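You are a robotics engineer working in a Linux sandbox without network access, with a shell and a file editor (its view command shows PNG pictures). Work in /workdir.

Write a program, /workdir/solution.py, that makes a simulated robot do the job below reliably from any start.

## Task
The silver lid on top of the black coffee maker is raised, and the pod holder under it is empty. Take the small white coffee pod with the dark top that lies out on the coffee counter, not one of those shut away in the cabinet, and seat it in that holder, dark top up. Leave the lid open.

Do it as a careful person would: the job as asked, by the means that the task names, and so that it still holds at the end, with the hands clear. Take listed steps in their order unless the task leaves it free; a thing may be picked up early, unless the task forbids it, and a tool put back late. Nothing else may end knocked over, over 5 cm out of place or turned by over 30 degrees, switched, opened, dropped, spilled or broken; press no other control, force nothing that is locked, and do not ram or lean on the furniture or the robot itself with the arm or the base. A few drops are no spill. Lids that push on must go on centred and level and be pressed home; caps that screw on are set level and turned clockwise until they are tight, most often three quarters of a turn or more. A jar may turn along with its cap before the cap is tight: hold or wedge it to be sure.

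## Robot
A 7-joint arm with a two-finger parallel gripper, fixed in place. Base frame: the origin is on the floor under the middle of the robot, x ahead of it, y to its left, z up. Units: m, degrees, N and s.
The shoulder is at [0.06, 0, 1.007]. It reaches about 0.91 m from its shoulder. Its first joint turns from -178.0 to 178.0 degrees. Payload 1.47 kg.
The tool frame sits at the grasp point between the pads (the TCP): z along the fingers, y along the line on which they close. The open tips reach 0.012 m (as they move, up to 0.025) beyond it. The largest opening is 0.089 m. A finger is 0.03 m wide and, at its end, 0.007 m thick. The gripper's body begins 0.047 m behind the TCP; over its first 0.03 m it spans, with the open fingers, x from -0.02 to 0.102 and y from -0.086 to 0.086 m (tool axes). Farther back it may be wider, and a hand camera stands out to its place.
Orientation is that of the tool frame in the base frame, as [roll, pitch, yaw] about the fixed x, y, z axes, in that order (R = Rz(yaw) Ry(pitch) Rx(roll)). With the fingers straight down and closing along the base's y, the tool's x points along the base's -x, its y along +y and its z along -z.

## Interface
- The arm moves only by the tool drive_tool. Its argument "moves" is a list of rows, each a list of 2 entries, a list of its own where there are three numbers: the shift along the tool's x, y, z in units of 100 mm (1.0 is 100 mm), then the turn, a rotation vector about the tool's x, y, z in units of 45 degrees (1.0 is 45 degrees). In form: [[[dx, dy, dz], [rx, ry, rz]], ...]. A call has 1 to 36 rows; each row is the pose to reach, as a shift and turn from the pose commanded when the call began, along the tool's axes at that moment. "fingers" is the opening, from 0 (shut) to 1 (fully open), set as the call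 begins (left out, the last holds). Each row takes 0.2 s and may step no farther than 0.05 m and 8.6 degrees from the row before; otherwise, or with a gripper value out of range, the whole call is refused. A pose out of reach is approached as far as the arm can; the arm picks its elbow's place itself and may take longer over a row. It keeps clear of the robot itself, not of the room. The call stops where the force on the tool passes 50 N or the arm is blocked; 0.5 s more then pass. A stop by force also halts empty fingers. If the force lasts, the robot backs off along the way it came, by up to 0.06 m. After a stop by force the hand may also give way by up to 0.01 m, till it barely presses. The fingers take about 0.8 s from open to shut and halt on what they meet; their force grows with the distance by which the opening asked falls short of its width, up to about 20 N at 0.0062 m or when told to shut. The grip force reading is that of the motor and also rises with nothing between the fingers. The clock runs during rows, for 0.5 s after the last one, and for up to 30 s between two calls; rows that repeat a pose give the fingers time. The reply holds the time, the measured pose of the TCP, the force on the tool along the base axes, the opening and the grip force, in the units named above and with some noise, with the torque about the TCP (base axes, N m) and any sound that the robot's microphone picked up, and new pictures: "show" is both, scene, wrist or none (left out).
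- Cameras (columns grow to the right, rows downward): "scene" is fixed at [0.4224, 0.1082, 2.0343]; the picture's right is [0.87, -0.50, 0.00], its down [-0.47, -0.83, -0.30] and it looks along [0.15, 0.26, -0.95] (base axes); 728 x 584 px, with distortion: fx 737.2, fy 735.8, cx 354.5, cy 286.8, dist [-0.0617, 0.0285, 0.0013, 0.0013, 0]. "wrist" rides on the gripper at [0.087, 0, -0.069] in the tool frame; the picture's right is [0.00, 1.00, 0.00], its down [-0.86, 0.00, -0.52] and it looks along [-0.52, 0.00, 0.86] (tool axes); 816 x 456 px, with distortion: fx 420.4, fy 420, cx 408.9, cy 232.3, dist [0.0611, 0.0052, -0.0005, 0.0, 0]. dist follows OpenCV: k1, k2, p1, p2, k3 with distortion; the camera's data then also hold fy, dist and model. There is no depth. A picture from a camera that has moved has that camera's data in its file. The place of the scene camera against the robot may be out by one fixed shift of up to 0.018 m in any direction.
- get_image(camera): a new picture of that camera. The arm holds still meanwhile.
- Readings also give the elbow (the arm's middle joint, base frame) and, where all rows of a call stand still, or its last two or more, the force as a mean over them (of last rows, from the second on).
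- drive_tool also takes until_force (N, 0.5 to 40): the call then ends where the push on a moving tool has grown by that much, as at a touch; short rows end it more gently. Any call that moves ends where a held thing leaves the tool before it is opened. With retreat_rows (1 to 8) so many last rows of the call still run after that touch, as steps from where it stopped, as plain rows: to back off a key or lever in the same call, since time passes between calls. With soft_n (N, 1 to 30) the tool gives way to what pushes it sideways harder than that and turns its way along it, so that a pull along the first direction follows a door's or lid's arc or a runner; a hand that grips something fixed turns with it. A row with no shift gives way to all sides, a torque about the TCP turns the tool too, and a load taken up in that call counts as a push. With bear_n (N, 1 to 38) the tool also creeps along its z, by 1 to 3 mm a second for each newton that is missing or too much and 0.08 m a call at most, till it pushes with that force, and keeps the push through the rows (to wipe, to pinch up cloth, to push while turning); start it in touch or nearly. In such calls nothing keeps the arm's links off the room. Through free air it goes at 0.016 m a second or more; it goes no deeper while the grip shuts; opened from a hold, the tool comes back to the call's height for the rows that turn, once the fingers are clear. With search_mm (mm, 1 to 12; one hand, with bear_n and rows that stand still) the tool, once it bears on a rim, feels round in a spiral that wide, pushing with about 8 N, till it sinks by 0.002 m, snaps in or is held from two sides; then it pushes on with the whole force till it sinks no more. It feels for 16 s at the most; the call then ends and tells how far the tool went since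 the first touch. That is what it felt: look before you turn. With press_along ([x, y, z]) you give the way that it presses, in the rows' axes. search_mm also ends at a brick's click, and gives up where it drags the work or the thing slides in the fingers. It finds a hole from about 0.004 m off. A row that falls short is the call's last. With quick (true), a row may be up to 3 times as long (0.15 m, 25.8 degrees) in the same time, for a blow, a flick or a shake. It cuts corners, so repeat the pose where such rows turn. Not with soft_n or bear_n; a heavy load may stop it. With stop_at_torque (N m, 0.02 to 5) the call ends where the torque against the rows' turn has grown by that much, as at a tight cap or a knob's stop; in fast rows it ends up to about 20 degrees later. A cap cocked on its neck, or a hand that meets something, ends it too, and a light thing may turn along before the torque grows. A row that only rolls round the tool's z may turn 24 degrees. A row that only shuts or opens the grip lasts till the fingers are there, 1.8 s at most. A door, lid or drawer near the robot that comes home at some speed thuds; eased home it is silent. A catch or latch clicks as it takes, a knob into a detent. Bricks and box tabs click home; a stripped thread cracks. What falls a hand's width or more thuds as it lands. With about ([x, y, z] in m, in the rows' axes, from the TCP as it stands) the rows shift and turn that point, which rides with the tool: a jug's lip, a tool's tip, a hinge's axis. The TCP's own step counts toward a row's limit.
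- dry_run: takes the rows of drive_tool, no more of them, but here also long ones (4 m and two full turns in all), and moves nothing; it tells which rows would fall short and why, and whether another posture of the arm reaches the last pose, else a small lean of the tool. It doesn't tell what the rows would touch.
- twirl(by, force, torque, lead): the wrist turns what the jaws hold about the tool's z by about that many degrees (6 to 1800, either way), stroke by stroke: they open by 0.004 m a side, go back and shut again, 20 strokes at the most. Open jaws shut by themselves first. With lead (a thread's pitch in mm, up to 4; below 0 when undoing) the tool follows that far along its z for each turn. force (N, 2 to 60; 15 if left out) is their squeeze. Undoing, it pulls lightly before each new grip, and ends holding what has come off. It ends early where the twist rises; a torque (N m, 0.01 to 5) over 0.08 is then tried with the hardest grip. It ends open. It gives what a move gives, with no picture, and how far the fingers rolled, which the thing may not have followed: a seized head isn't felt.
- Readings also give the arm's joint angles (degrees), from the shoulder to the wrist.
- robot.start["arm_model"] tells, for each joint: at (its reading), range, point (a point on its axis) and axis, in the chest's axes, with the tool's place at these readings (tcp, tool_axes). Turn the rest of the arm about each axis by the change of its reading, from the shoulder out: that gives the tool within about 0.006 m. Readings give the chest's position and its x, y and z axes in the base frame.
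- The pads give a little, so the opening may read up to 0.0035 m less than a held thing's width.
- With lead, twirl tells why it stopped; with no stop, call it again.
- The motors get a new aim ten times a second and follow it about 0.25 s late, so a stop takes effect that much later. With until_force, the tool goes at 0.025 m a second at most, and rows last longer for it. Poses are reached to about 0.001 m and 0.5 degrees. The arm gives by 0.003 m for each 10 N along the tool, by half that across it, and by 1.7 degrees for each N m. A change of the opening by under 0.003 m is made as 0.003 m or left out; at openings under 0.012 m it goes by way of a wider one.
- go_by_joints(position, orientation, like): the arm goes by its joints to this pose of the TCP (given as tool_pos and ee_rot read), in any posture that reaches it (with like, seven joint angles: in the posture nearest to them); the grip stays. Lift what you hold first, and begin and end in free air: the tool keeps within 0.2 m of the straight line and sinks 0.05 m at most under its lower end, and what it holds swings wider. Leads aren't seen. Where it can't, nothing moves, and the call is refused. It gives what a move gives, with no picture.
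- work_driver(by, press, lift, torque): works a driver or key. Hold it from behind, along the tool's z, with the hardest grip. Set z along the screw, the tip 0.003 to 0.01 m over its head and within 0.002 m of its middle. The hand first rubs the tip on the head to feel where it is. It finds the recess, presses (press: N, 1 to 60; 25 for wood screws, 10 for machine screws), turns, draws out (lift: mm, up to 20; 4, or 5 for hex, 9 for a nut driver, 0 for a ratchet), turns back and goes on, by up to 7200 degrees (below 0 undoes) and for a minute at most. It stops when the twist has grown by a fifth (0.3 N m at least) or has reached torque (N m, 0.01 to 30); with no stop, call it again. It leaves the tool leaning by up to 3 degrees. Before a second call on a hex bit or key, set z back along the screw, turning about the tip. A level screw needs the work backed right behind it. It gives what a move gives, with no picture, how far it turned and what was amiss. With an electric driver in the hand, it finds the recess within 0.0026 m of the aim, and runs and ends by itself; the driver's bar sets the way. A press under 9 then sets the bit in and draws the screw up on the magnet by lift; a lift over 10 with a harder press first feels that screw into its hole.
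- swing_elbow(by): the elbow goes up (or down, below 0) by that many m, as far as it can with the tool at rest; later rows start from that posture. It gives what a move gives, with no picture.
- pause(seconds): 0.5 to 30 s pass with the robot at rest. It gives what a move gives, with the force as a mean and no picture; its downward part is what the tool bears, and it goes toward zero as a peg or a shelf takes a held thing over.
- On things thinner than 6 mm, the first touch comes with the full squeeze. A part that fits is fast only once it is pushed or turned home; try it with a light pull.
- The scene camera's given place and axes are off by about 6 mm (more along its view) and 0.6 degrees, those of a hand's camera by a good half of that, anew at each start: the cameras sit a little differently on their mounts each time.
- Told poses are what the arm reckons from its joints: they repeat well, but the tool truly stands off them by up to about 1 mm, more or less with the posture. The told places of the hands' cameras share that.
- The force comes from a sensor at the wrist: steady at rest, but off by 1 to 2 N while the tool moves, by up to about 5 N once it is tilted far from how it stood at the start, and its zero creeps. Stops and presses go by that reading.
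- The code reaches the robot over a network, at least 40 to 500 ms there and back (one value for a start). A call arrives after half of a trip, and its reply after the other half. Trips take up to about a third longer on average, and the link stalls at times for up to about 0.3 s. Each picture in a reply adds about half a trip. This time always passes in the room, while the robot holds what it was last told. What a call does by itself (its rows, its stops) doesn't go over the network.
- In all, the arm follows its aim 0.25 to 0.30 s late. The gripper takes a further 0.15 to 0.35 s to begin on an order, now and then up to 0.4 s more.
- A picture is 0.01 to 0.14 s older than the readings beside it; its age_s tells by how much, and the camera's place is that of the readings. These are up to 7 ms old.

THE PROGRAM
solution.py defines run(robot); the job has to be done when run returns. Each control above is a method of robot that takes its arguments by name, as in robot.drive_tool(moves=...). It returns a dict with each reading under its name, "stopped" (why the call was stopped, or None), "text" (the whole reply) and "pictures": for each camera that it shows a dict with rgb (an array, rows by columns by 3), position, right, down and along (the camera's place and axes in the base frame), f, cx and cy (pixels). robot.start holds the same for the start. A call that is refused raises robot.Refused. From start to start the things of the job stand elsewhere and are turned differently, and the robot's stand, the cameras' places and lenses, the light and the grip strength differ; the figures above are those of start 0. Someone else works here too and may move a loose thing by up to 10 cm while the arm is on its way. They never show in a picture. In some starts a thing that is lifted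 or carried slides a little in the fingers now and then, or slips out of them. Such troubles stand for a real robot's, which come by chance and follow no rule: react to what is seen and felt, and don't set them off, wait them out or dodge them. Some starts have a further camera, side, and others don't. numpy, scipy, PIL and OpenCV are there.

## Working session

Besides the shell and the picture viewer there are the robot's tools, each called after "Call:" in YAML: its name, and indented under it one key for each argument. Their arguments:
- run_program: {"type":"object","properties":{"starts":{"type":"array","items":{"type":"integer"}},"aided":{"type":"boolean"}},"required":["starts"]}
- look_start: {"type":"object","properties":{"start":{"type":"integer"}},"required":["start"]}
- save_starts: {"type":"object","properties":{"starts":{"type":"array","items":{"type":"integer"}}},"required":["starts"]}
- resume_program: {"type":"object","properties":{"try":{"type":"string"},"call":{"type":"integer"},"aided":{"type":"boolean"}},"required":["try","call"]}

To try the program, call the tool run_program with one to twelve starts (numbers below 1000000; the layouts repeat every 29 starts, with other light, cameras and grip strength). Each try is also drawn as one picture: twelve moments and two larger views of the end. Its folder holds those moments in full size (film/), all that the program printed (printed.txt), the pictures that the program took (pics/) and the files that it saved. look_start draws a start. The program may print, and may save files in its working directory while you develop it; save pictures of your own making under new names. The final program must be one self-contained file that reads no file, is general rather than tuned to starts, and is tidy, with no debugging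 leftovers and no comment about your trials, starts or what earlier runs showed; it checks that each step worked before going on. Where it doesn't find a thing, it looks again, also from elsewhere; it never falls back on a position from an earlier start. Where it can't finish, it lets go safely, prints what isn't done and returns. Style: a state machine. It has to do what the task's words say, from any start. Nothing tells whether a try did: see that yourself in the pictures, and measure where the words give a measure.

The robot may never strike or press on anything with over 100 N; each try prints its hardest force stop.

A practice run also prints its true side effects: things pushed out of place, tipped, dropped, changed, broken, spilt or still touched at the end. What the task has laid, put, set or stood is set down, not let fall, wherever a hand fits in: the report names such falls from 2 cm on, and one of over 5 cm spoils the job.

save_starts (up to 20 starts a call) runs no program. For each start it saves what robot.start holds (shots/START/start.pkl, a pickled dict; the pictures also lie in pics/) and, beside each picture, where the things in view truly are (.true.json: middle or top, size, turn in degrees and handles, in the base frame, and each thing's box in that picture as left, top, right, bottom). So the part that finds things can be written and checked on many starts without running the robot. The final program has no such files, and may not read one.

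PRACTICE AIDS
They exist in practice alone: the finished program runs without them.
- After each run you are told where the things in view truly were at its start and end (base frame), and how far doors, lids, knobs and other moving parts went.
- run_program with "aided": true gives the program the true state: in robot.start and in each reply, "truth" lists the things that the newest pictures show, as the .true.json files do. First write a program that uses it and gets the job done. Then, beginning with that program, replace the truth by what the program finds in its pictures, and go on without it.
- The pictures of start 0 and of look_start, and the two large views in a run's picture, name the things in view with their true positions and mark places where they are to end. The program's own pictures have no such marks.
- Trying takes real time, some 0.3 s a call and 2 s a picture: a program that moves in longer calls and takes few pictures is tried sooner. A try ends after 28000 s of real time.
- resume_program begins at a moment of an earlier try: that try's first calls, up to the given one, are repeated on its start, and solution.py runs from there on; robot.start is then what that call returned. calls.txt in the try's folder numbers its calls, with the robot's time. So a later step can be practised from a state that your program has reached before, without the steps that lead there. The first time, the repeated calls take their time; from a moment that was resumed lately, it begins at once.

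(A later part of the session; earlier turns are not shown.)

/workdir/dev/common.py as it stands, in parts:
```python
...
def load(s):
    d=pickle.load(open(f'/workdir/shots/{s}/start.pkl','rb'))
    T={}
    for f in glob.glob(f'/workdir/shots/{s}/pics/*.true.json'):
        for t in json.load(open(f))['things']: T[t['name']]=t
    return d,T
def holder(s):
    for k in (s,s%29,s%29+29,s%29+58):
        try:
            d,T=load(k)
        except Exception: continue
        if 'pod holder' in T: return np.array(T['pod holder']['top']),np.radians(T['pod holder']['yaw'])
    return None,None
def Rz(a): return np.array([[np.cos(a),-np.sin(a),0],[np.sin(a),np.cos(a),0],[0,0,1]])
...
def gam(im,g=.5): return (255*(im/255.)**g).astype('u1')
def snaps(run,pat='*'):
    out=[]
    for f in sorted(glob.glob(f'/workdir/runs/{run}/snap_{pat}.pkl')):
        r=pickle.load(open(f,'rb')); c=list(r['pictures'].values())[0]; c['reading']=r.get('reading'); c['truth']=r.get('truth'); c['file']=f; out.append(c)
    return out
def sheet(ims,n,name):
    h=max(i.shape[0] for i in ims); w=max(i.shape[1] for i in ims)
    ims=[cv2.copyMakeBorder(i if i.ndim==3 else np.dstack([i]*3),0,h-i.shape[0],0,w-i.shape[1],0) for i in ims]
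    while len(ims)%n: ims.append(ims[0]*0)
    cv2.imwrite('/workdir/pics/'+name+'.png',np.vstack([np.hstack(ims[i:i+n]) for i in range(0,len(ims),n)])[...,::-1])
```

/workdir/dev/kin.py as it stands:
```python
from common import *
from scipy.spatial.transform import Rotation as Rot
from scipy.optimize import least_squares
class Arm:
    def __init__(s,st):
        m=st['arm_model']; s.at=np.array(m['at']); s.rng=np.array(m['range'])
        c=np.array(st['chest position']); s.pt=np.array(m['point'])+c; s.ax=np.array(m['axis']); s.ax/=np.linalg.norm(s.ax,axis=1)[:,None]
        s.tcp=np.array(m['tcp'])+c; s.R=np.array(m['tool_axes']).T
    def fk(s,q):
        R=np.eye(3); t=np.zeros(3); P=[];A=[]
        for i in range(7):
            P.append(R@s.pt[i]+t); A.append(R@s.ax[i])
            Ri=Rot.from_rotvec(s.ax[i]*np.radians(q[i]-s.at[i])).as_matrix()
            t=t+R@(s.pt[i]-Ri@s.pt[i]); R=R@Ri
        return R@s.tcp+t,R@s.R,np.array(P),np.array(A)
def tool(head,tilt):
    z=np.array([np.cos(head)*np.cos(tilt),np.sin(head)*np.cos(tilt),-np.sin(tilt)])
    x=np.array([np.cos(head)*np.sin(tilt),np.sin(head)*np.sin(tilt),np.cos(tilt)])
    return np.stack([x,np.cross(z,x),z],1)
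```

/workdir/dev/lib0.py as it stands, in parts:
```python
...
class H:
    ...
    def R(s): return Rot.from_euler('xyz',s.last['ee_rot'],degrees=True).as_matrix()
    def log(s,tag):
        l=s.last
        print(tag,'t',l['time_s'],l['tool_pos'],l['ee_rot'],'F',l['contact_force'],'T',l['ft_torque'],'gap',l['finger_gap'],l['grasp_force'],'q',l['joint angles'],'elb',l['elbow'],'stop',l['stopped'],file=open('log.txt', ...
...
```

Call:
run_program:
  starts: [1]
  aided: true

```text
start 1: the program ran to its end; ended at 68 s after 50 calls; force stops 0; side effects: none; picture: runs/005_start1/film.png
truly, at the start (base frame, m): coffee pod middle [0.17, 0.562, 0.926], turned -39.0 degrees; pod holder top [0.253, 0.819, 1.2], turned 0.0 degrees
truly, at the end (base frame, m): coffee pod middle [0.253, 0.819, 1.22], turned -17.0 degrees; pod holder top [0.253, 0.819, 1.2], turned 0.0 degrees; pod lid middle [0.247, 0.88, 1.323], turned to 85.0 degrees (shut 0.0, open 85.0); coffee stop key middle [0.11, 0.742, 1.239], slid to -0.0 (shut 0.0, open 0.003); cup key middle [0.08, 0.742, 1.239], slid to -0.0 (shut 0.0, open 0.003); filter drawer middle [0.102, 0.798, 1.177], slid to 0.0 (shut 0.0, open 0.125); pot key middle [0.05, 0.742, 1.239], slid to -0.0 (shut 0.0, open 0.003); coffee maker middle [0.174, 0.875, 1.086], turned 0.0 degrees; water tank middle [0.29, 0.949, 1.102], turned 0.0 degrees; coffee carafe middle [0.104, 0.807, 1.011], turned 100.0 degrees; basting spoon middle [0.165, 1.001, 1.624], turned 0.0 degrees; jar scraper middle [0.267, 0.985, 1.627], turned 0.0 degrees; oven timer dial middle [0.548, 0.918, 1.113], turned to 0.0 degrees (shut 0.0, open 270.0); wide turner middle [0.058, 0.98, 1.629], turned 0.0 degrees
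truly, parts that move: coffee stop key slides from 0 (shut) to 3 (open) mm: -0 at the start, -0 to -0 on the way, -0 at the end; cup key slides from 0 (shut) to 3 (open) mm: -0 at the start, -0 to -0 on the way, -0 at the end; pot key slides from 0 (shut) to 3 (open) mm: -0 at the start, -0 to -0 on the way, -0 at the end; filter drawer slides from 0 (shut) to 125 (open) mm: 0 at the start, 0 to 0 on the way, 0 at the end; oven light switch slides from 0 (shut) to 14 (open) mm: -0 at the start, -0 to -0 on the way, -0 at the end; front left burner knob turns from 0 (shut) to 200 (open) degrees: 0 at the start, 0 to 0 on the way, 0 at the end; pod lid turns from 0 (shut) to 85 (open) degrees: 85 at the start, 85 to 85 on the way, 85 at the end; oven timer dial turns from 0 (shut) to 270 (open) degrees: 0 at the start, 0 to 0 on the way, 0 at the end
```

```bash
cd /workdir/dev; cut -c1-190 ../runs/005_start1/log.txt | grep -v '^pre\|^up\|^deck'; grep -i touch ../runs/005_start1/log.txt | sed 's/.*stop//' ; python3 -c "
from common import *
a=snaps('005_start1','*wrist*')
print([c['file'][-16:] for c in a])
for c in a: print([ (t['centre'],t['tilt']) for t in (c['truth'] or []) if t['name']=='coffee pod'])
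sheet([cv2.resize(gam(c['rgb'],.7),None,fx=.75,fy=.75,interpolation=cv2.INTER_AREA) for c in a[:4]+a[5:]],3,'t')
"
```

```text
roll t 6.7 [0.1566, 0.4086, 1.3007] [179.8, -0.2, 76.5] F [-0.1, 0.0, -0.2] T [0.01, -0.02, 0.0] gap 0.0887 0.0 q [55.4, 13.4, 32.4, 41.8, -9.1, 126.4, 5.1] elb [0.1, 0.1071, 1.282] stop Non
tilt t 8.7 [0.1564, 0.4087, 1.2987] [-179.5, -44.9, 76.6] F [0.5, -0.5, -0.8] T [0.08, 0.03, 0.04] gap 0.0887 0.1 q [46.8, -38.1, 16.7, 113.3, 22.5, 60.1, -16.2] elb [-0.0479, -0.0931, 1.269
touch counter 45 t 16.1 [0.274, 0.6588, 0.9375] [179.9, -45.1, 90.1] F [0.4, -0.3, 0.2] T [0.01, 0.06, 0.04] gap 0.0485 0.5 q [46.5, 27.6, 29.0, 107.8, 27.8, 5.7, -49.1] elb [0.1631, 0.146, 
touch counter 30 t 22.2 [0.2731, 0.6588, 0.9356] [179.9, -60.1, 90.1] F [0.3, 0.1, 0.0] T [0.06, 0.03, 0.01] gap 0.048 0.1 q [19.8, 47.1, 65.3, 113.7, 31.7, -19.1, -73.0] elb [0.2601, 0.122,
touch counter 20 t 28.2 [0.2728, 0.659, 0.9346] [179.9, -69.9, 90.1] F [0.3, 0.5, -0.4] T [0.02, 0.02, 0.02] gap 0.048 0.0 q [13.1, 64.2, 74.5, 117.2, 16.2, -30.7, -75.8] elb [0.3118, 0.1099
touch deck 25 t 38.5 [0.2736, 0.7588, 1.2589] [-179.9, -65.4, 89.9] F [0.2, 0.4, -0.3] T [0.08, 0.04, 0.02] gap 0.0485 0.2 q [-78.2, -41.4, 120.0, 56.8, 80.8, 47.1, -51.0] elb [0.0612, 0.218
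above t 43.0 [0.181, 0.5233, 1.0746] [179.5, -65.0, 105.2] F [0.2, 0.7, -0.5] T [0.01, 0.03, 0.04] gap 0.0885 0.1 q [12.4, -23.5, 49.6, 134.5, 99.6, 48.7, -105.6] elb [-0.032, 0.0211, 1.2891
{'name': 'coffee pod', 'centre': [0.17, 0.562, 0.926], 'size': [0.048, 0.048, 0.033], 'yaw': -39.0, 'tilt': 0, 'foot_top_z': [0.91, 0.943]}
above t 44.4 [0.1718, 0.5523, 0.9941] [-179.8, -64.8, 104.8] F [0.1, 0.3, -1.0] T [0.08, 0.03, 0.01] gap 0.0885 0.1 q [9.3, -3.9, 62.2, 132.1, 109.4, 33.9, -125.3] elb [0.0571, 0.047, 1.301]
at t 45.9 [0.1723, 0.5519, 0.9543] [179.6, -65.3, 105.5] F [0.5, 0.3, -1.0] T [0.08, 0.06, 0.07] gap 0.0885 0.0 q [10.7, 6.3, 62.4, 131.9, 116.1, 29.2, -139.6] elb [0.107, 0.0561, 1.296] sto
at t 46.8 [0.1729, 0.553, 0.9545] [-179.7, -64.8, 104.8] F [0.2, 0.6, -1.1] T [0.08, 0.04, 0.04] gap 0.0885 0.0 q [10.9, 6.7, 62.5, 131.5, 115.1, 28.5, -138.5] elb [0.108, 0.0569, 1.295] sto
close 0.052 t 48.3 [0.1728, 0.5518, 0.9543] [-179.7, -64.8, 104.8] F [0.5, 0.9, -1.0] T [0.05, 0.06, 0.09] gap 0.0525 0.1 q [10.7, 6.3, 62.5, 131.7, 115.2, 28.8, -138.4] elb [0.1059, 0.0559,
close 0.048 t 49.7 [0.1729, 0.5518, 0.9542] [179.6, -65.2, 105.4] F [0.1, 0.6, -0.9] T [0.06, 0.03, 0.02] gap 0.0485 0.1 q [10.7, 6.3, 62.4, 131.9, 116.0, 29.2, -139.5] elb [0.1072, 0.056, 1
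close 0.044 t 51.2 [0.1722, 0.5532, 0.9545] [-179.8, -64.8, 104.9] F [0.3, 0.5, -0.6] T [0.13, 0.05, 0.04] gap 0.0475 17.0 q [11.0, 6.6, 62.5, 131.5, 115.3, 28.5, -138.7] elb [0.1079, 0.057,
lift t 52.5 [0.1723, 0.5515, 0.984] [179.7, -65.2, 105.2] F [0.5, 0.3, -1.2] T [0.1, 0.06, 0.05] gap 0.0475 17.3 q [9.4, -1.7, 62.4, 132.4, 111.6, 33.0, -129.2] elb [0.0681, 0.049, 1.301] st
lift t 54.7 [0.2541, 0.619, 1.1504] [-179.8, -65.3, 89.6] F [0.0, 0.0, -0.5] T [0.02, -0.01, -0.01] gap 0.0475 16.9 q [12.2, 3.4, 62.7, 110.4, 71.6, 12.8, -80.1] elb [0.0899, 0.054, 1.2979] 
lift t 56.7 [0.2531, 0.6503, 1.3192] [180.0, -65.0, 90.0] F [0.1, 0.4, -1.1] T [0.07, 0.01, 0.0] gap 0.0475 17.4 q [22.5, 9.6, 53.4, 84.6, 20.7, 28.3, -31.7] elb [0.118, 0.07, 1.2911] stop N
over t 58.8 [0.2525, 0.7832, 1.3016] [-179.6, -64.6, 89.7] F [0.1, 0.5, -2.1] T [0.15, 0.01, 0.02] gap 0.0475 17.6 q [64.3, 49.0, 33.8, 25.8, -12.1, 45.2, -14.7] elb [0.142, 0.2379, 1.166] s
over t 59.6 [0.2519, 0.784, 1.3013] [-179.7, -64.7, 89.7] F [0.3, 0.1, -1.3] T [0.1, 0.02, 0.02] gap 0.0475 17.7 q [64.9, 49.6, 33.4, 24.6, -12.2, 45.5, -14.7] elb [0.1409, 0.2401, 1.1632] s
insert t 63.5 [0.2534, 0.7947, 1.2799] [-179.7, -64.7, 89.6] F [0.5, 0.5, -0.9] T [0.06, 0.03, 0.05] gap 0.0475 16.9 q [64.3, 49.2, 30.9, 29.2, -9.0, 41.3, -15.6] elb [0.145, 0.238, 1.164] s
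open t 65.2 [0.2533, 0.7941, 1.2798] [179.9, -65.1, 90.0] F [0.5, 0.1, -1.2] T [0.11, 0.03, 0.04] gap 0.0575 0.0 q [62.7, 47.1, 31.5, 33.9, -8.7, 38.6, -15.5] elb [0.1481, 0.2311, 1.174] sto
back t 67.8 [0.2533, 0.7386, 1.3204] [179.8, -65.1, 90.1] F [0.3, 0.2, -1.1] T [0.11, 0.03, 0.02] gap 0.0885 0.0 q [55.5, 29.2, 27.9, 56.0, 5.2, 34.2, -20.4] elb [0.1439, 0.1652, 1.2401] sto
ped in row 10: the force on the tool changed by as much as was asked; the commanded pose now lies on the row's line, as far along as the tool got
ped in row 9: the force on the tool changed by as much as was asked; the commanded pose now lies on the row's line, as far along as the tool got
ped in row 10: the force on the tool changed by as much as was asked; the commanded pose now lies on the row's line, as far along as the tool got
ped in row 11: the force on the tool changed by as much as was asked; the commanded pose now lies on the row's line, as far along as the tool got
['_wrist_above.pkl', '3_wrist_near.pkl', '_04_wrist_at.pkl', '5_wrist_grip.pkl', '6_wrist_lift.pkl', '_wrist_front.pkl', '8_wrist_over.pkl', '_10_wrist_in.pkl', '2_wrist_open.pkl', '3_wrist_done.pkl']
[([0.17, 0.562, 0.926], 0)]
[([0.17, 0.562, 0.926], 0)]
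[([0.17, 0.562, 0.926], 0)]
[([0.17, 0.563, 0.927], 0)]
[([0.17, 0.562, 0.956], 0)]
[([0.254, 0.661, 1.291], 0)]
[([0.253, 0.794, 1.273], 1)]
[([0.254, 0.805, 1.252], 4)]
[([0.253, 0.819, 1.22], 77)]
[([0.253, 0.819, 1.22], 77)]
```

View /workdir/pics/t.png

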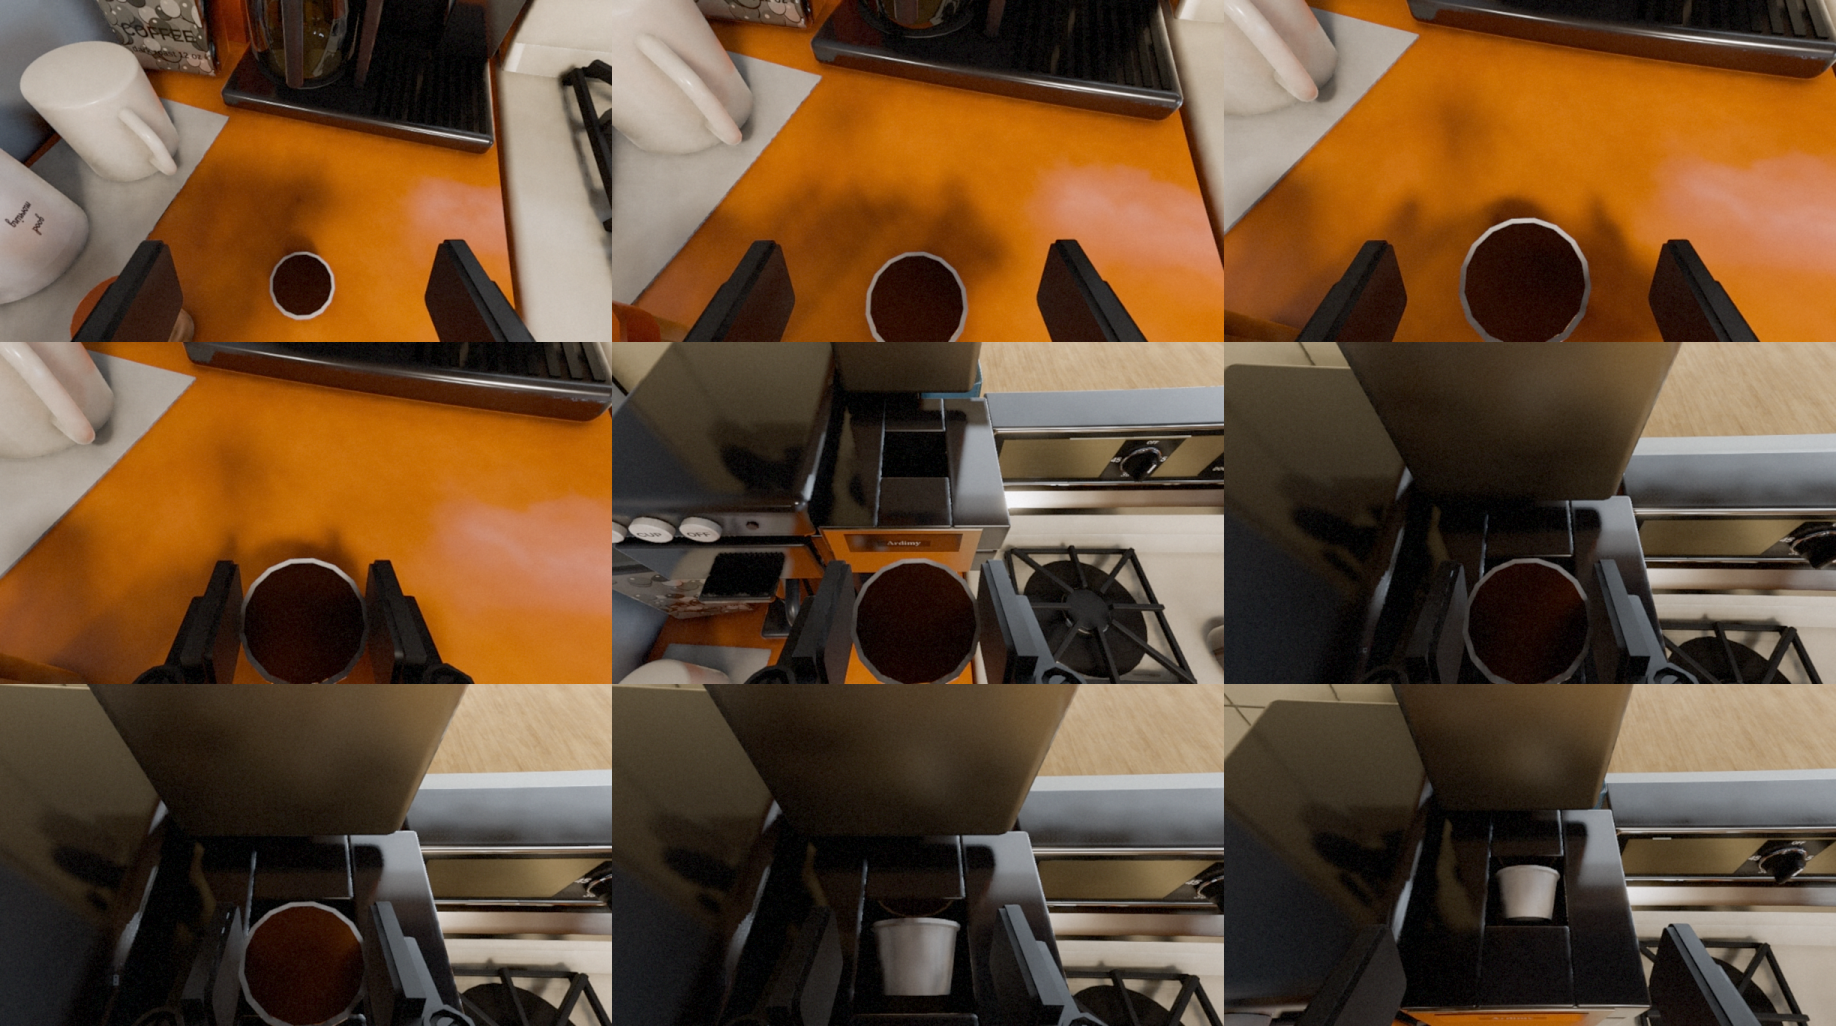

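```bash
cd /workdir/dev; python3 -c "
from kin import *
ims=[]
for s in (0,1,5,9,13,17):
    d,T=load(s); c=d['pictures']['wrist']
    ims.append(cv2.resize(np.hstack([gam(c['rgb'][270:,90:290],.55),gam(c['rgb'][270:,530:730],.55)]),None,fx=2,fy=2,interpolation=cv2.INTER_CUBIC))
sheet(ims,2,'t')
for s in range(0,40,4):
    d,T=load(s); c=d['pictures']['wrist']; R=Rot.from_euler('xyz',d['ee_rot'],degrees=True).as_matrix()
    print((R.T@(c['position']-d['tool_pos'])).round(4),(R.T@c['along']).round(3),c['f'],c['fy'],c['cx'],c['cy'],c['dist'],c['rgb'].shape,d['finger_gap'])
"
```

```text
[ 0.0862  0.0002 -0.069 ] [-0.519  0.003  0.855] 420.4 420.0 408.9 232.3 [ 0.0611  0.0052 -0.0005  0.      0.    ] (456, 816, 3) 0.0888
[ 0.0865 -0.0001 -0.069 ] [-0.517  0.     0.856] 420.4 420.0 408.9 232.3 [ 0.0611  0.0052 -0.0005  0.      0.    ] (456, 816, 3) 0.0887
[ 0.0869 -0.0002 -0.0692] [-0.517  0.002  0.856] 420.4 420.0 408.9 232.3 [ 0.0611  0.0052 -0.0005  0.      0.    ] (456, 816, 3) 0.0888
[ 0.0871 -0.0003 -0.0688] [-0.518 -0.     0.856] 420.4 420.0 408.9 232.3 [ 0.0611  0.0052 -0.0005  0.      0.    ] (456, 816, 3) 0.0887
[ 0.0869  0.0004 -0.0693] [-0.516 -0.002  0.856] 420.4 420.0 408.9 232.3 [ 0.0611  0.0052 -0.0005  0.      0.    ] (456, 816, 3) 0.0887
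[ 0.0864 -0.0002 -0.0689] [-0.518 -0.002  0.855] 420.4 420.0 408.9 232.3 [ 0.0611  0.0052 -0.0005  0.      0.    ] (456, 816, 3) 0.0888
[ 0.0868 -0.0002 -0.069 ] [-0.517 -0.     0.856] 420.4 420.0 408.9 232.3 [ 0.0611  0.0052 -0.0005  0.      0.    ] (456, 816, 3) 0.0889
[ 0.0863 -0.0003 -0.0693] [-0.518  0.002  0.856] 420.4 420.0 408.9 232.3 [ 0.0611  0.0052 -0.0005  0.      0.    ] (456, 816, 3) 0.0887
[ 0.0864 -0.0005 -0.069 ] [-0.518 -0.001  0.856] 420.4 420.0 408.9 232.3 [ 0.0611  0.0052 -0.0005  0.      0.    ] (456, 816, 3) 0.0887
[ 0.0864 -0.0005 -0.069 ] [-0.519  0.001  0.855] 420.4 420.0 408.9 232.3 [ 0.0611  0.0052 -0.0005  0.      0.    ] (456, 816, 3) 0.0887
```

View /workdir/pics/t.png

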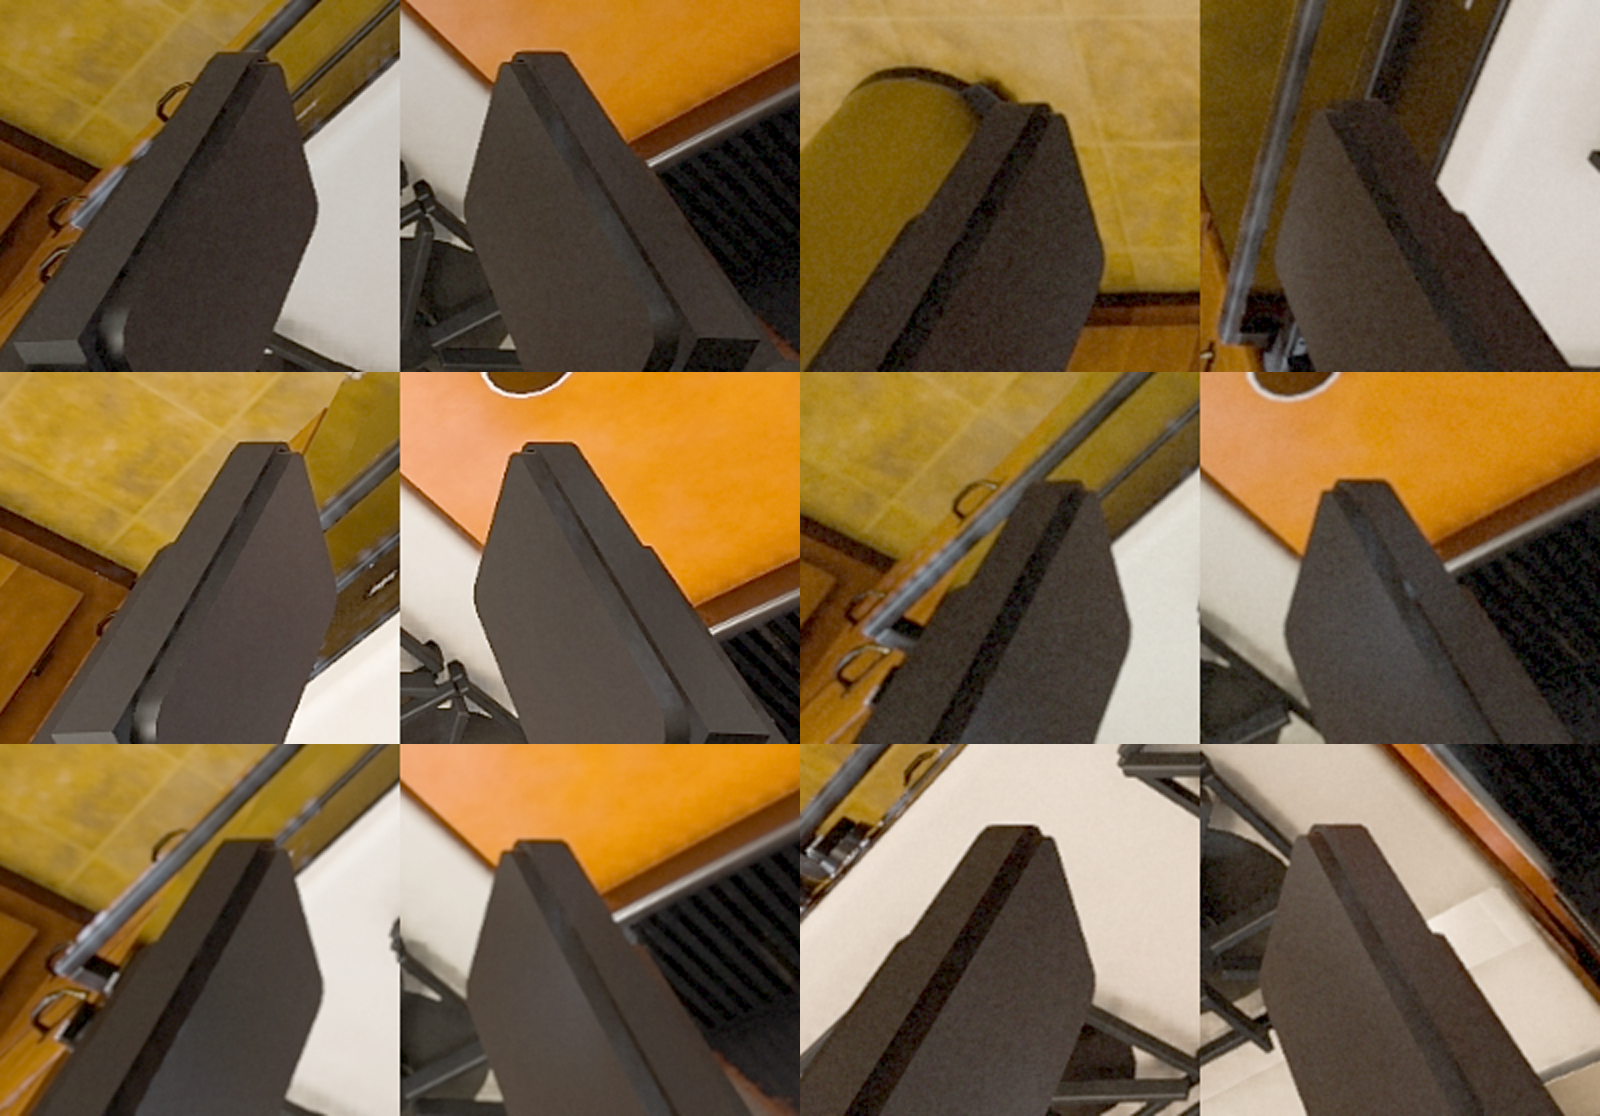

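```bash
cd /workdir/dev; cat > p0_geom.py <<'EOF'
import itertools

import cv2
import numpy as np
from scipy import ndimage, optimize
from scipy.spatial.transform import Rotation

UP = np.array([0.0, 0.0, 1.0])

def unit(v):
    return v / np.linalg.norm(v, axis=-1, keepdims=True)


def level(heading):
    """The horizontal direction with this heading."""
    return np.array([np.cos(heading), np.sin(heading), 0.0])


def wrap(angle):
    return (angle + np.pi) % (2 * np.pi) - np.pi


def lattice(*axes):
    return np.stack(np.meshgrid(*axes, indexing="ij"), -1)


def steps(span, step):
    n = int(round(span / step))
    return np.arange(-n, n + 1) * step


def tool_pose(reading):
    turn = Rotation.from_euler("xyz", reading["ee_rot"], degrees=True)
    return np.array(reading["tool_pos"], float), turn.as_matrix()


class Frame:
    """An upright frame in the base frame; its heights are those above the floor."""

    def __init__(self, x, y, yaw):
        self.origin = np.array([x, y, 0.0])
        self.yaw = yaw
        self.inward = yaw + np.pi / 2
        self.axes = np.stack([level(yaw), level(self.inward), UP])

    def to_base(self, points):
        return np.asarray(points, float) @ self.axes + self.origin

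    def from_base(self, points):
        return (np.asarray(points, float) - self.origin) @ self.axes.T


class View:
    """A picture with its camera model; shift corrects the camera's place along its own axes."""

    def __init__(self, picture, shift=(0.0, 0.0, 0.0)):
        self.rgb = np.asarray(picture["rgb"], np.float32)
        self.axes = unit(np.array([picture[k] for k in ("right", "down", "along")], float))
        self.origin = np.array(picture["position"], float) + np.asarray(shift) @ self.axes
        self.focal = np.array([picture["f"], picture.get("fy") or picture["f"]])
        self.centre = np.array([picture["cx"], picture["cy"]])
        self.dist = np.zeros(5) if picture.get("dist") is None else np.array(picture["dist"], float)

    def project(self, points):
        """Pixels of base-frame points; those behind the camera land far outside."""
        local = (points - self.origin) @ self.axes.T
        depth = np.maximum(local[..., 2], 1e-3)
        x, y = local[..., 0] / depth, local[..., 1] / depth
        r2 = np.minimum(x * x + y * y, 4.0)
        k1, k2, p1, p2, k3 = self.dist
        gain = 1 + r2 * (k1 + r2 * (k2 + r2 * k3))
        bent = np.stack([x * gain + 2 * p1 * x * y + p2 * (r2 + 2 * x * x),
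                         y * gain + 2 * p2 * x * y + p1 * (r2 + 2 * y * y)], -1)
        return np.where(local[..., 2:] > 1e-3, bent * self.focal + self.centre, -1e4)

    def shows(self, points):
        pixels = self.project(points)
        rows, cols = self.rgb.shape[:2]
        return np.all((pixels >= 1) & (pixels <= [cols - 2, rows - 2]), axis=-1)

    def sample(self, image, points, outside=0.0):
        """Values of a one-channel image where the points appear."""
        pixels = self.project(points)
        flat = pixels.reshape(-1, 2).T[::-1]
        values = ndimage.map_coordinates(image, flat, order=1, cval=outside)
        return values.reshape(pixels.shape[:-1])

    def smooth(self, sigma):
        return cv2.GaussianBlur(self.rgb, (0, 0), sigma)


def ramp(value, low, high):
    return np.clip((value - low) / (high - low), 0, 1)


def climb(score, start, span, step, rounds=4):
    """Coarse-to-fine grid search; score takes rows of parameters and the round's number."""
    best, span, step = (np.array(v, float) for v in (start, span, step))
    for k in range(rounds):
        grid = best + lattice(*map(steps, span, step)).reshape(-1, len(best))
        values = score(grid, k)
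        best, span, step = grid[np.argmax(values)], step * (span > 0), step / 2
    return best, float(values.max())
EOF
cat > fingers.py <<'EOF'
from common import *
exec(open('p0_geom.py').read())
def outline(m,half):
    zt,xl,xu,yo,zu,yo2=m; P=[];N=[]
    for s in (-1,1):
        for a,b,n,k in (((.011,half,zt),(-.011,half,zt),(0,-1,0),10),((xl,half,.008),(xl,half,-.012),(0,-1,0),8),
                    ((xu,half+yo,.010),(xu,half+yo,-.002),(0,1,0),8),((xu,half+.003,zu),(xu,half+.006,zu),(0,0,1),4),((xu,half+yo2,-.008),(xu,half+yo2,-.016),(0,1,0),4)):
            P.append(np.linspace(a,b,k)*[1,s,1]); N.append(np.tile(np.array(n)*[1,s,1],(k,1)))
    return np.vstack(P),np.vstack(N)
def mk(d):
    v=View(d['pictures']['wrist']); return v,[np.log(v.smooth(s).max(-1)+12) for s in (2.5,1.2)],tool_pose(d),d['finger_gap']/2
def sc(shots,m,G,k):
    tot=0
    for v,ims,(p,R),half in shots:
        P,N=outline(m,half); P=P@R.T+p; N=N@R.T*(.001 if k==0 else .0005); im=ims[min(k,1)]
        Q=P-(G@v.axes)[:,None]
        tot=tot+np.tanh((v.sample(im,Q+N)-v.sample(im,Q-N))/.6).mean(-1)
    return tot/len(shots)
if __name__=='__main__':
    import time
    S=[mk(load(s)[0]) for s in range(40)]
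    m=np.array([.012,-.015,.016,.007,.0125,.008])
    t=time.time(); T=np.array([climb(lambda G,k:sc([s],m,G,k),[0,0,0],[.012]*3,[.0015,.0015,.002],5)[0] for s in S]); print(time.time()-t)
    for it in range(3):
        for j in range(1,6):
            best=max((sum(sc([s],m+np.eye(6)[j]*e,t[None],1)[0] for s,t in zip(S,T)),e) for e in np.arange(-.002,.0021,.0002)); m[j]+=best[1]
        r=[climb(lambda G,k:sc([s],m,G,k+1),t,[.0015]*3,[.0005]*3,3) for s,t in zip(S,T)]; T=np.array([x[0] for x in r])
        print(m.round(4),np.mean([x[1] for x in r]),'mean',(T.mean(0)*1e3).round(1),'sd',(T.std(0)*1e3).round(1))
    print((T*1e3).round(1)[:8],np.round([x[1] for x in r],2), abs(T).max(0))
    ims=[]
    for s in np.argsort([x[1] for x in r])[[0,1,2,30]]:
        v,_,(p,R),half=S[s]; im=gam(v.rgb,.55); px=v.project(outline(m,half)[0]@R.T+p-T[s]@v.axes)
        im=cv2.resize(im,None,fx=2,fy=2)
        for x,y in px: cv2.circle(im,(int(2*x+1),int(2*y+1)),1,(0,255,0),-1)
        ims.append(np.hstack([im[540:,200:600],im[540:,1040:1440]]))
    sheet(ims,2,'t')
EOF
python3 fingers.py
```

```text
2.654735565185547
[ 0.012  -0.015   0.016   0.0072  0.0119  0.008 ] 0.5799107782542705 mean [ 0.3 -1.5  0.8] sd [1.8 2.3 3.3]
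[ 0.012  -0.0132  0.016   0.0072  0.0117  0.008 ] 0.6017973206937313 mean [ 0.2 -1.4  0.8] sd [1.8 2.2 3.3]
[ 0.012  -0.0132  0.016   0.0072  0.0115  0.008 ] 0.6043470121920109 mean [ 0.2 -1.4  0.7] sd [1.8 2.2 3.4]
[[ 0.5  2.4 -1.4]
 [ 1.2 -2.4  4.1]
 [-0.7  0.   2.9]
 [ 0.4 -2.   2.6]
 [-0.7 -3.4  1.5]
 [-0.8  0.2 -3.2]
 [ 2.  -3.9  2.5]
 [ 0.2  1.8  0.2]] [0.63 0.47 0.72 0.66 0.47 0.74 0.62 0.63 0.53 0.64 0.59 0.64 0.59 0.65
 0.61 0.61 0.65 0.61 0.65 0.52 0.56 0.57 0.66 0.8  0.73 0.51 0.49 0.6
 0.55 0.58 0.43 0.66 0.66 0.52 0.68 0.59 0.67 0.46 0.63 0.59] [0.0060625 0.0071875 0.009125 ]
```

View /workdir/pics/t.png

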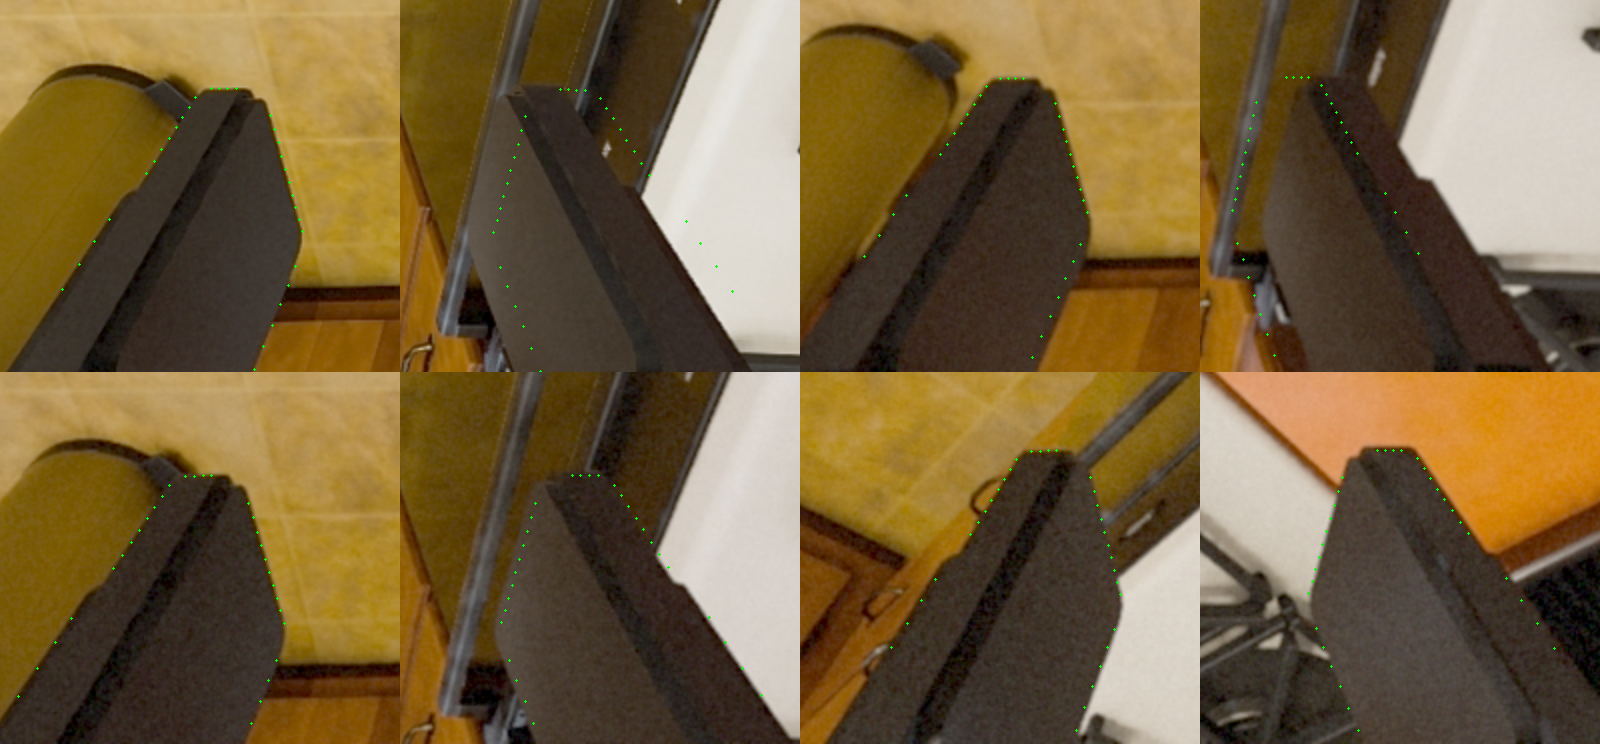

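```bash
cd /workdir/dev; cat > p1_counter.py <<'EOF'

# The furniture, in the machine's frame: origin under the holder, x to the right, y to the back.
COUNTER_Z = 0.91
POD_RADIUS, POD_FOOT_RADIUS, POD_HEIGHT = 0.024, 0.018, 0.033
RIM_Z = COUNTER_Z + POD_HEIGHT


def orange(rgb):
    """How much each pixel looks like the counter's laminate, from 0 to 1."""
    r, g, b = np.moveaxis(rgb, -1, 0)
    hue = (g - b) / np.maximum(r - b, 1)
    chroma = (r - b) / np.maximum(r, 1)
    return ramp(hue, 0.62, 0.52) * ramp(chroma, 0.40, 0.55) * ramp(r, 50, 80)


def white(rgb):
    """How much each pixel looks like white enamel or plastic, from 0 to 1."""
    high, low = rgb.max(-1), rgb.min(-1)
    return ramp(low / np.maximum(high, 1), 0.50, 0.68) * ramp(high, 70, 120)


def black(rgb):
    return ramp(rgb.max(-1), 70, 40)


def find_counter(views):
    """Rough machine frame from the pattern of orange counter, white stove and black drip tray."""
    cell, reach = 0.01, 1.3
    axis = steps(reach, cell)
    points = lattice(axis, axis, [COUNTER_Z])[:, :, 0]
    maps = np.zeros((3,) + points.shape[:2], np.float32)
    for view in views:
        rgb = view.smooth(1.5)
        for layer, colour in zip(maps, (orange, white, black)):
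            layer += view.sample(colour(rgb) - 0.3, points) / len(views)
    pattern = (  # colour, weight, x range, y range
        (0, 2.0, -0.20, 0.08, -0.40, -0.08), (0, 0.5, -0.38, -0.20, -0.40, -0.37),
        (0, -0.7, -0.38, 0.10, -0.46, -0.42), (0, -0.7, 0.10, 0.20, -0.40, 0.00),
        (1, 0.7, 0.10, 0.15, -0.40, -0.08), (2, 0.7, -0.22, 0.06, -0.07, -0.01),
        (2, 0.5, 0.19, 0.33, -0.33, -0.19))
    n, margin = len(axis), 50
    best = (-np.inf,)
    for yaw in np.radians(np.arange(0, 360, 3.0)):
        cells = (Frame(0, 0, yaw).to_base(points)[..., :2] + reach) / cell
        cells = cells.astype(np.float32)
        sums = [cv2.integral(cv2.remap(m, cells[..., 1], cells[..., 0], cv2.INTER_LINEAR)) for m in maps]
        score = 0
        for colour, weight, *box in pattern:
            x0, x1, y0, y1 = (slice(margin + k, n - margin + k) for k in np.round(np.array(box) / cell).astype(int))
            s = sums[colour]
            area = (x1.start - x0.start) * (y1.start - y0.start)
            score = score + weight / area * (s[x1, y1] - s[x0, y1] - s[x1, y0] + s[x0, y0])
        i, j = np.unravel_index(np.argmax(score), score.shape)
        best = max(best, (score[i, j], yaw, axis[i + margin], axis[j + margin]))
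    score, yaw, x, y = best
    x, y, _ = Frame(0, 0, yaw).to_base([x - cell / 2, y - cell / 2, 0])
    return Frame(x, y, wrap(yaw)), score
EOF
cat > t_counter.py <<'EOF'
from common import *
import time
exec(open('p0_geom.py').read()); exec(open('p1_counter.py').read())
for s in range(40):
    d,T=load(s); h,y=holder(s); out=[]
    for cams in (['scene'],['scene','side'],['side']):
        if cams[-1] not in d['pictures']: continue
        t=time.time(); F,sc=find_counter([View(d['pictures'][c]) for c in cams])
        out.append('%s %.2f'%(((F.origin-h)[:2]@Rz(y)[:2,:2]*1e3).round().tolist()+[round(np.degrees(wrap(F.yaw-y)))] if h is not None else F.origin.round(2),sc))
    print(s,' | '.join(out))
print(time.time()-t)
EOF
python3 t_counter.py
```

```text
0 [12.0, -4.0, 0] 3.16
1 [-0.0, -10.0, 3] 2.94 | [-10.0, -10.0, 3] 2.72 | [-20.0, -11.0, 3] 2.68
2 [-8.0, 16.0, 0] 2.28 | [-8.0, 16.0, 0] 2.74 | [2.0, 16.0, 0] 3.24
3 [-18.0, -14.0, 0] 2.53 | [-8.0, -14.0, 0] 2.79 | [-8.0, -4.0, 0] 3.11
4 [-28.0, -24.0, 0] 2.29 | [-42.0, -3.0, 6] 2.34 | [-32.0, -2.0, 6] 2.55
5 [-244.0, -437.0, 153] 1.77 | [-10.0, -10.0, 3] 2.14 | [-10.0, -10.0, 3] 2.62
6 [-8.0, 6.0, 0] 2.68 | [-8.0, 6.0, 0] 2.56 | [-18.0, 6.0, 0] 2.47
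7 [-13.0, -0.0, 6] 2.51 | [0.0, -13.0, 3] 2.59 | [0.0, -13.0, 3] 2.68
8 [-42.0, -8.0, 6] 2.31
9 [-17.0, 6.0, 0] 2.60 | [-17.0, 16.0, 0] 2.74 | [-17.0, 16.0, 0] 2.96
10 [-32.0, -2.0, 6] 2.08 | [-42.0, -3.0, 6] 2.26 | [-42.0, -3.0, 6] 2.46
11 [-18.0, -3.0, 3] 2.73 | [-18.0, -3.0, 3] 2.81 | [2.0, -4.0, 0] 2.93
12 [-30.0, -14.0, 3] 2.64 | [-42.0, -3.0, 6] 2.56 | [-32.0, -2.0, 6] 2.51
13 [2.0, 6.0, 0] 2.56 | [2.0, 6.0, 0] 2.78 | [2.0, 6.0, 0] 3.00
14 [-18.0, -4.0, 0] 2.61 | [2.0, 6.0, 0] 2.55 | [12.0, 16.0, 0] 2.90
15 [-52.0, -4.0, 6] 1.99 | [-20.0, -14.0, 3] 2.36 | [-10.0, -13.0, 3] 2.88
16 [-8.0, 16.0, 0] 3.22 | [-19.0, 17.0, 3] 2.62 | [-19.0, 17.0, 3] 2.09
17 [-1.0, -1.0, -3] 2.18 | [2.0, 16.0, 0] 2.46 | [2.0, 16.0, 0] 2.90
18 [0.7  0.42 0.  ] 2.89 | [0.7  0.42 0.  ] 2.61 | [0.69 0.45 0.  ] 2.36
19 [-8.0, 6.0, 0] 3.00 | [-8.0, 6.0, 0] 2.95 | [-18.0, -4.0, 0] 2.92
20 [-8.0, -24.0, 0] 3.00
21 [-16.0, 7.0, 3] 2.31 | [-15.0, -3.0, 3] 2.47 | [-15.0, -3.0, 3] 2.64
22 [0.69 0.39 0.  ] 2.45 | [0.69 0.39 0.  ] 2.19 | [0.68 0.39 0.  ] 1.98
23 [-8.0, -24.0, 0] 1.87 | [-20.0, -11.0, 3] 2.40 | [-20.0, -11.0, 3] 2.97
24 [-17.0, 6.0, 0] 2.17 | [-7.0, 6.0, 0] 2.54 | [3.0, 6.0, 0] 2.96
25 [-23.0, -1.0, 6] 2.76 | [-36.0, 12.0, 9] 2.36 | [-41.0, 28.0, 12] 2.07
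26 [2.0, -4.0, 0] 3.01 | [2.0, 6.0, 0] 2.78 | [-8.0, 6.0, 0] 2.59
27 [-6.0, 7.0, 3] 2.62 | [-6.0, 7.0, 3] 2.79 | [12.0, 6.0, 0] 2.96
28 [-18.0, -4.0, 0] 2.90 | [-18.0, -4.0, 0] 3.00 | [-8.0, -4.0, 0] 3.15
29 [-8.0, -4.0, 0] 2.57 | [2.0, -4.0, 0] 2.73 | [2.0, -4.0, 0] 2.90
30 [-30.0, -11.0, 3] 2.33 | [-33.0, 4.0, 6] 2.51 | [-33.0, 4.0, 6] 2.69
31 [2.0, -4.0, 0] 1.88 | [12.0, 6.0, 0] 2.35 | [12.0, 6.0, 0] 2.89
32 [-28.0, 6.0, 0] 2.74 | [-8.0, 6.0, 0] 2.29 | [12.0, -4.0, 0] 2.27
33 [-13.0, 0.0, 6] 2.58 | [-23.0, -1.0, 6] 2.52 | [-20.0, -13.0, 3] 2.56
34 [-10.0, -10.0, 3] 2.85 | [-13.0, 6.0, 6] 2.65 | [-13.0, 6.0, 6] 2.54
35 [2.0, -4.0, 0] 2.87 | [2.0, -4.0, 0] 2.98 | [2.0, -4.0, 0] 3.08
36 [-20.0, -14.0, 3] 2.84
37 [-20.0, -16.0, 3] 2.48 | [-18.0, -24.0, 0] 2.54 | [-18.0, -24.0, 0] 2.66
38 [3.0, 6.0, 0] 2.31 | [13.0, 6.0, 0] 2.64 | [13.0, 6.0, 0] 2.98
39 [-10.0, -13.0, 3] 2.45 | [-10.0, -13.0, 3] 2.52 | [-10.0, -13.0, 3] 2.60
0.536829948425293
```

```bash
cd /workdir/dev; cat > t_col.py <<'EOF'
from common import *
exec(open('p0_geom.py').read()); exec(open('p1_counter.py').read())
ims=[];st={k:[] for k in('counter','front','stove','tray')}
for s in range(40):
    d,T=load(s); h,y=holder(s)
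    if h is None: continue
    F=Frame(h[0],h[1],y)
    for cam in ('scene','side'):
        if cam not in d['pictures']: continue
        v=View(d['pictures'][cam]); rgb=v.smooth(1.5)
        for k,(a,b,c,e) in dict(counter=(-.12,.05,-.37,-.14),front=(-.3,.05,-.52,-.45),stove=(.12,.14,-.38,-.1)).items():
            P=F.to_base(lattice(np.arange(a,b,.01),np.arange(c,e,.01),[.91]).reshape(-1,3)); P=P[v.shows(P)]
            if len(P)<10: continue
            r,g,bb=[v.sample(rgb[...,i],P) for i in range(3)]
            st[k].append([np.median(r),np.median((g-bb)/np.maximum(r-bb,1)),np.median((r-bb)/np.maximum(r,1))])
    if s in (4,5,8,10,15,25):
        v=View(d['pictures']['scene']); rgb=v.smooth(1.5)
        ims.append(cv2.resize(np.vstack([v.rgb,255*np.dstack([orange(rgb),white(rgb),black(rgb)])]).astype('u1'),None,fx=.42,fy=.42,interpolation=cv2.INTER_AREA))
for k in st:
    if st[k]: print(k,np.percentile(st[k],[0,10,50,90,100],axis=0).T.round(2).tolist())
sheet(ims,6,'t')
EOF
python3 t_col.py
```

```text
counter [[145.39, 181.05, 198.27, 214.37, 235.67], [0.36, 0.4, 0.42, 0.43, 0.45], [0.83, 0.91, 0.96, 0.98, 0.99]]
front [[30.24, 40.57, 94.53, 156.44, 202.15], [0.39, 0.44, 0.55, 0.6, 0.61], [0.15, 0.23, 0.61, 0.89, 0.92]]
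stove [[87.24, 163.02, 186.4, 198.07, 227.12], [0.3, 0.47, 0.55, 0.68, 0.9], [0.04, 0.11, 0.16, 0.19, 0.3]]
```

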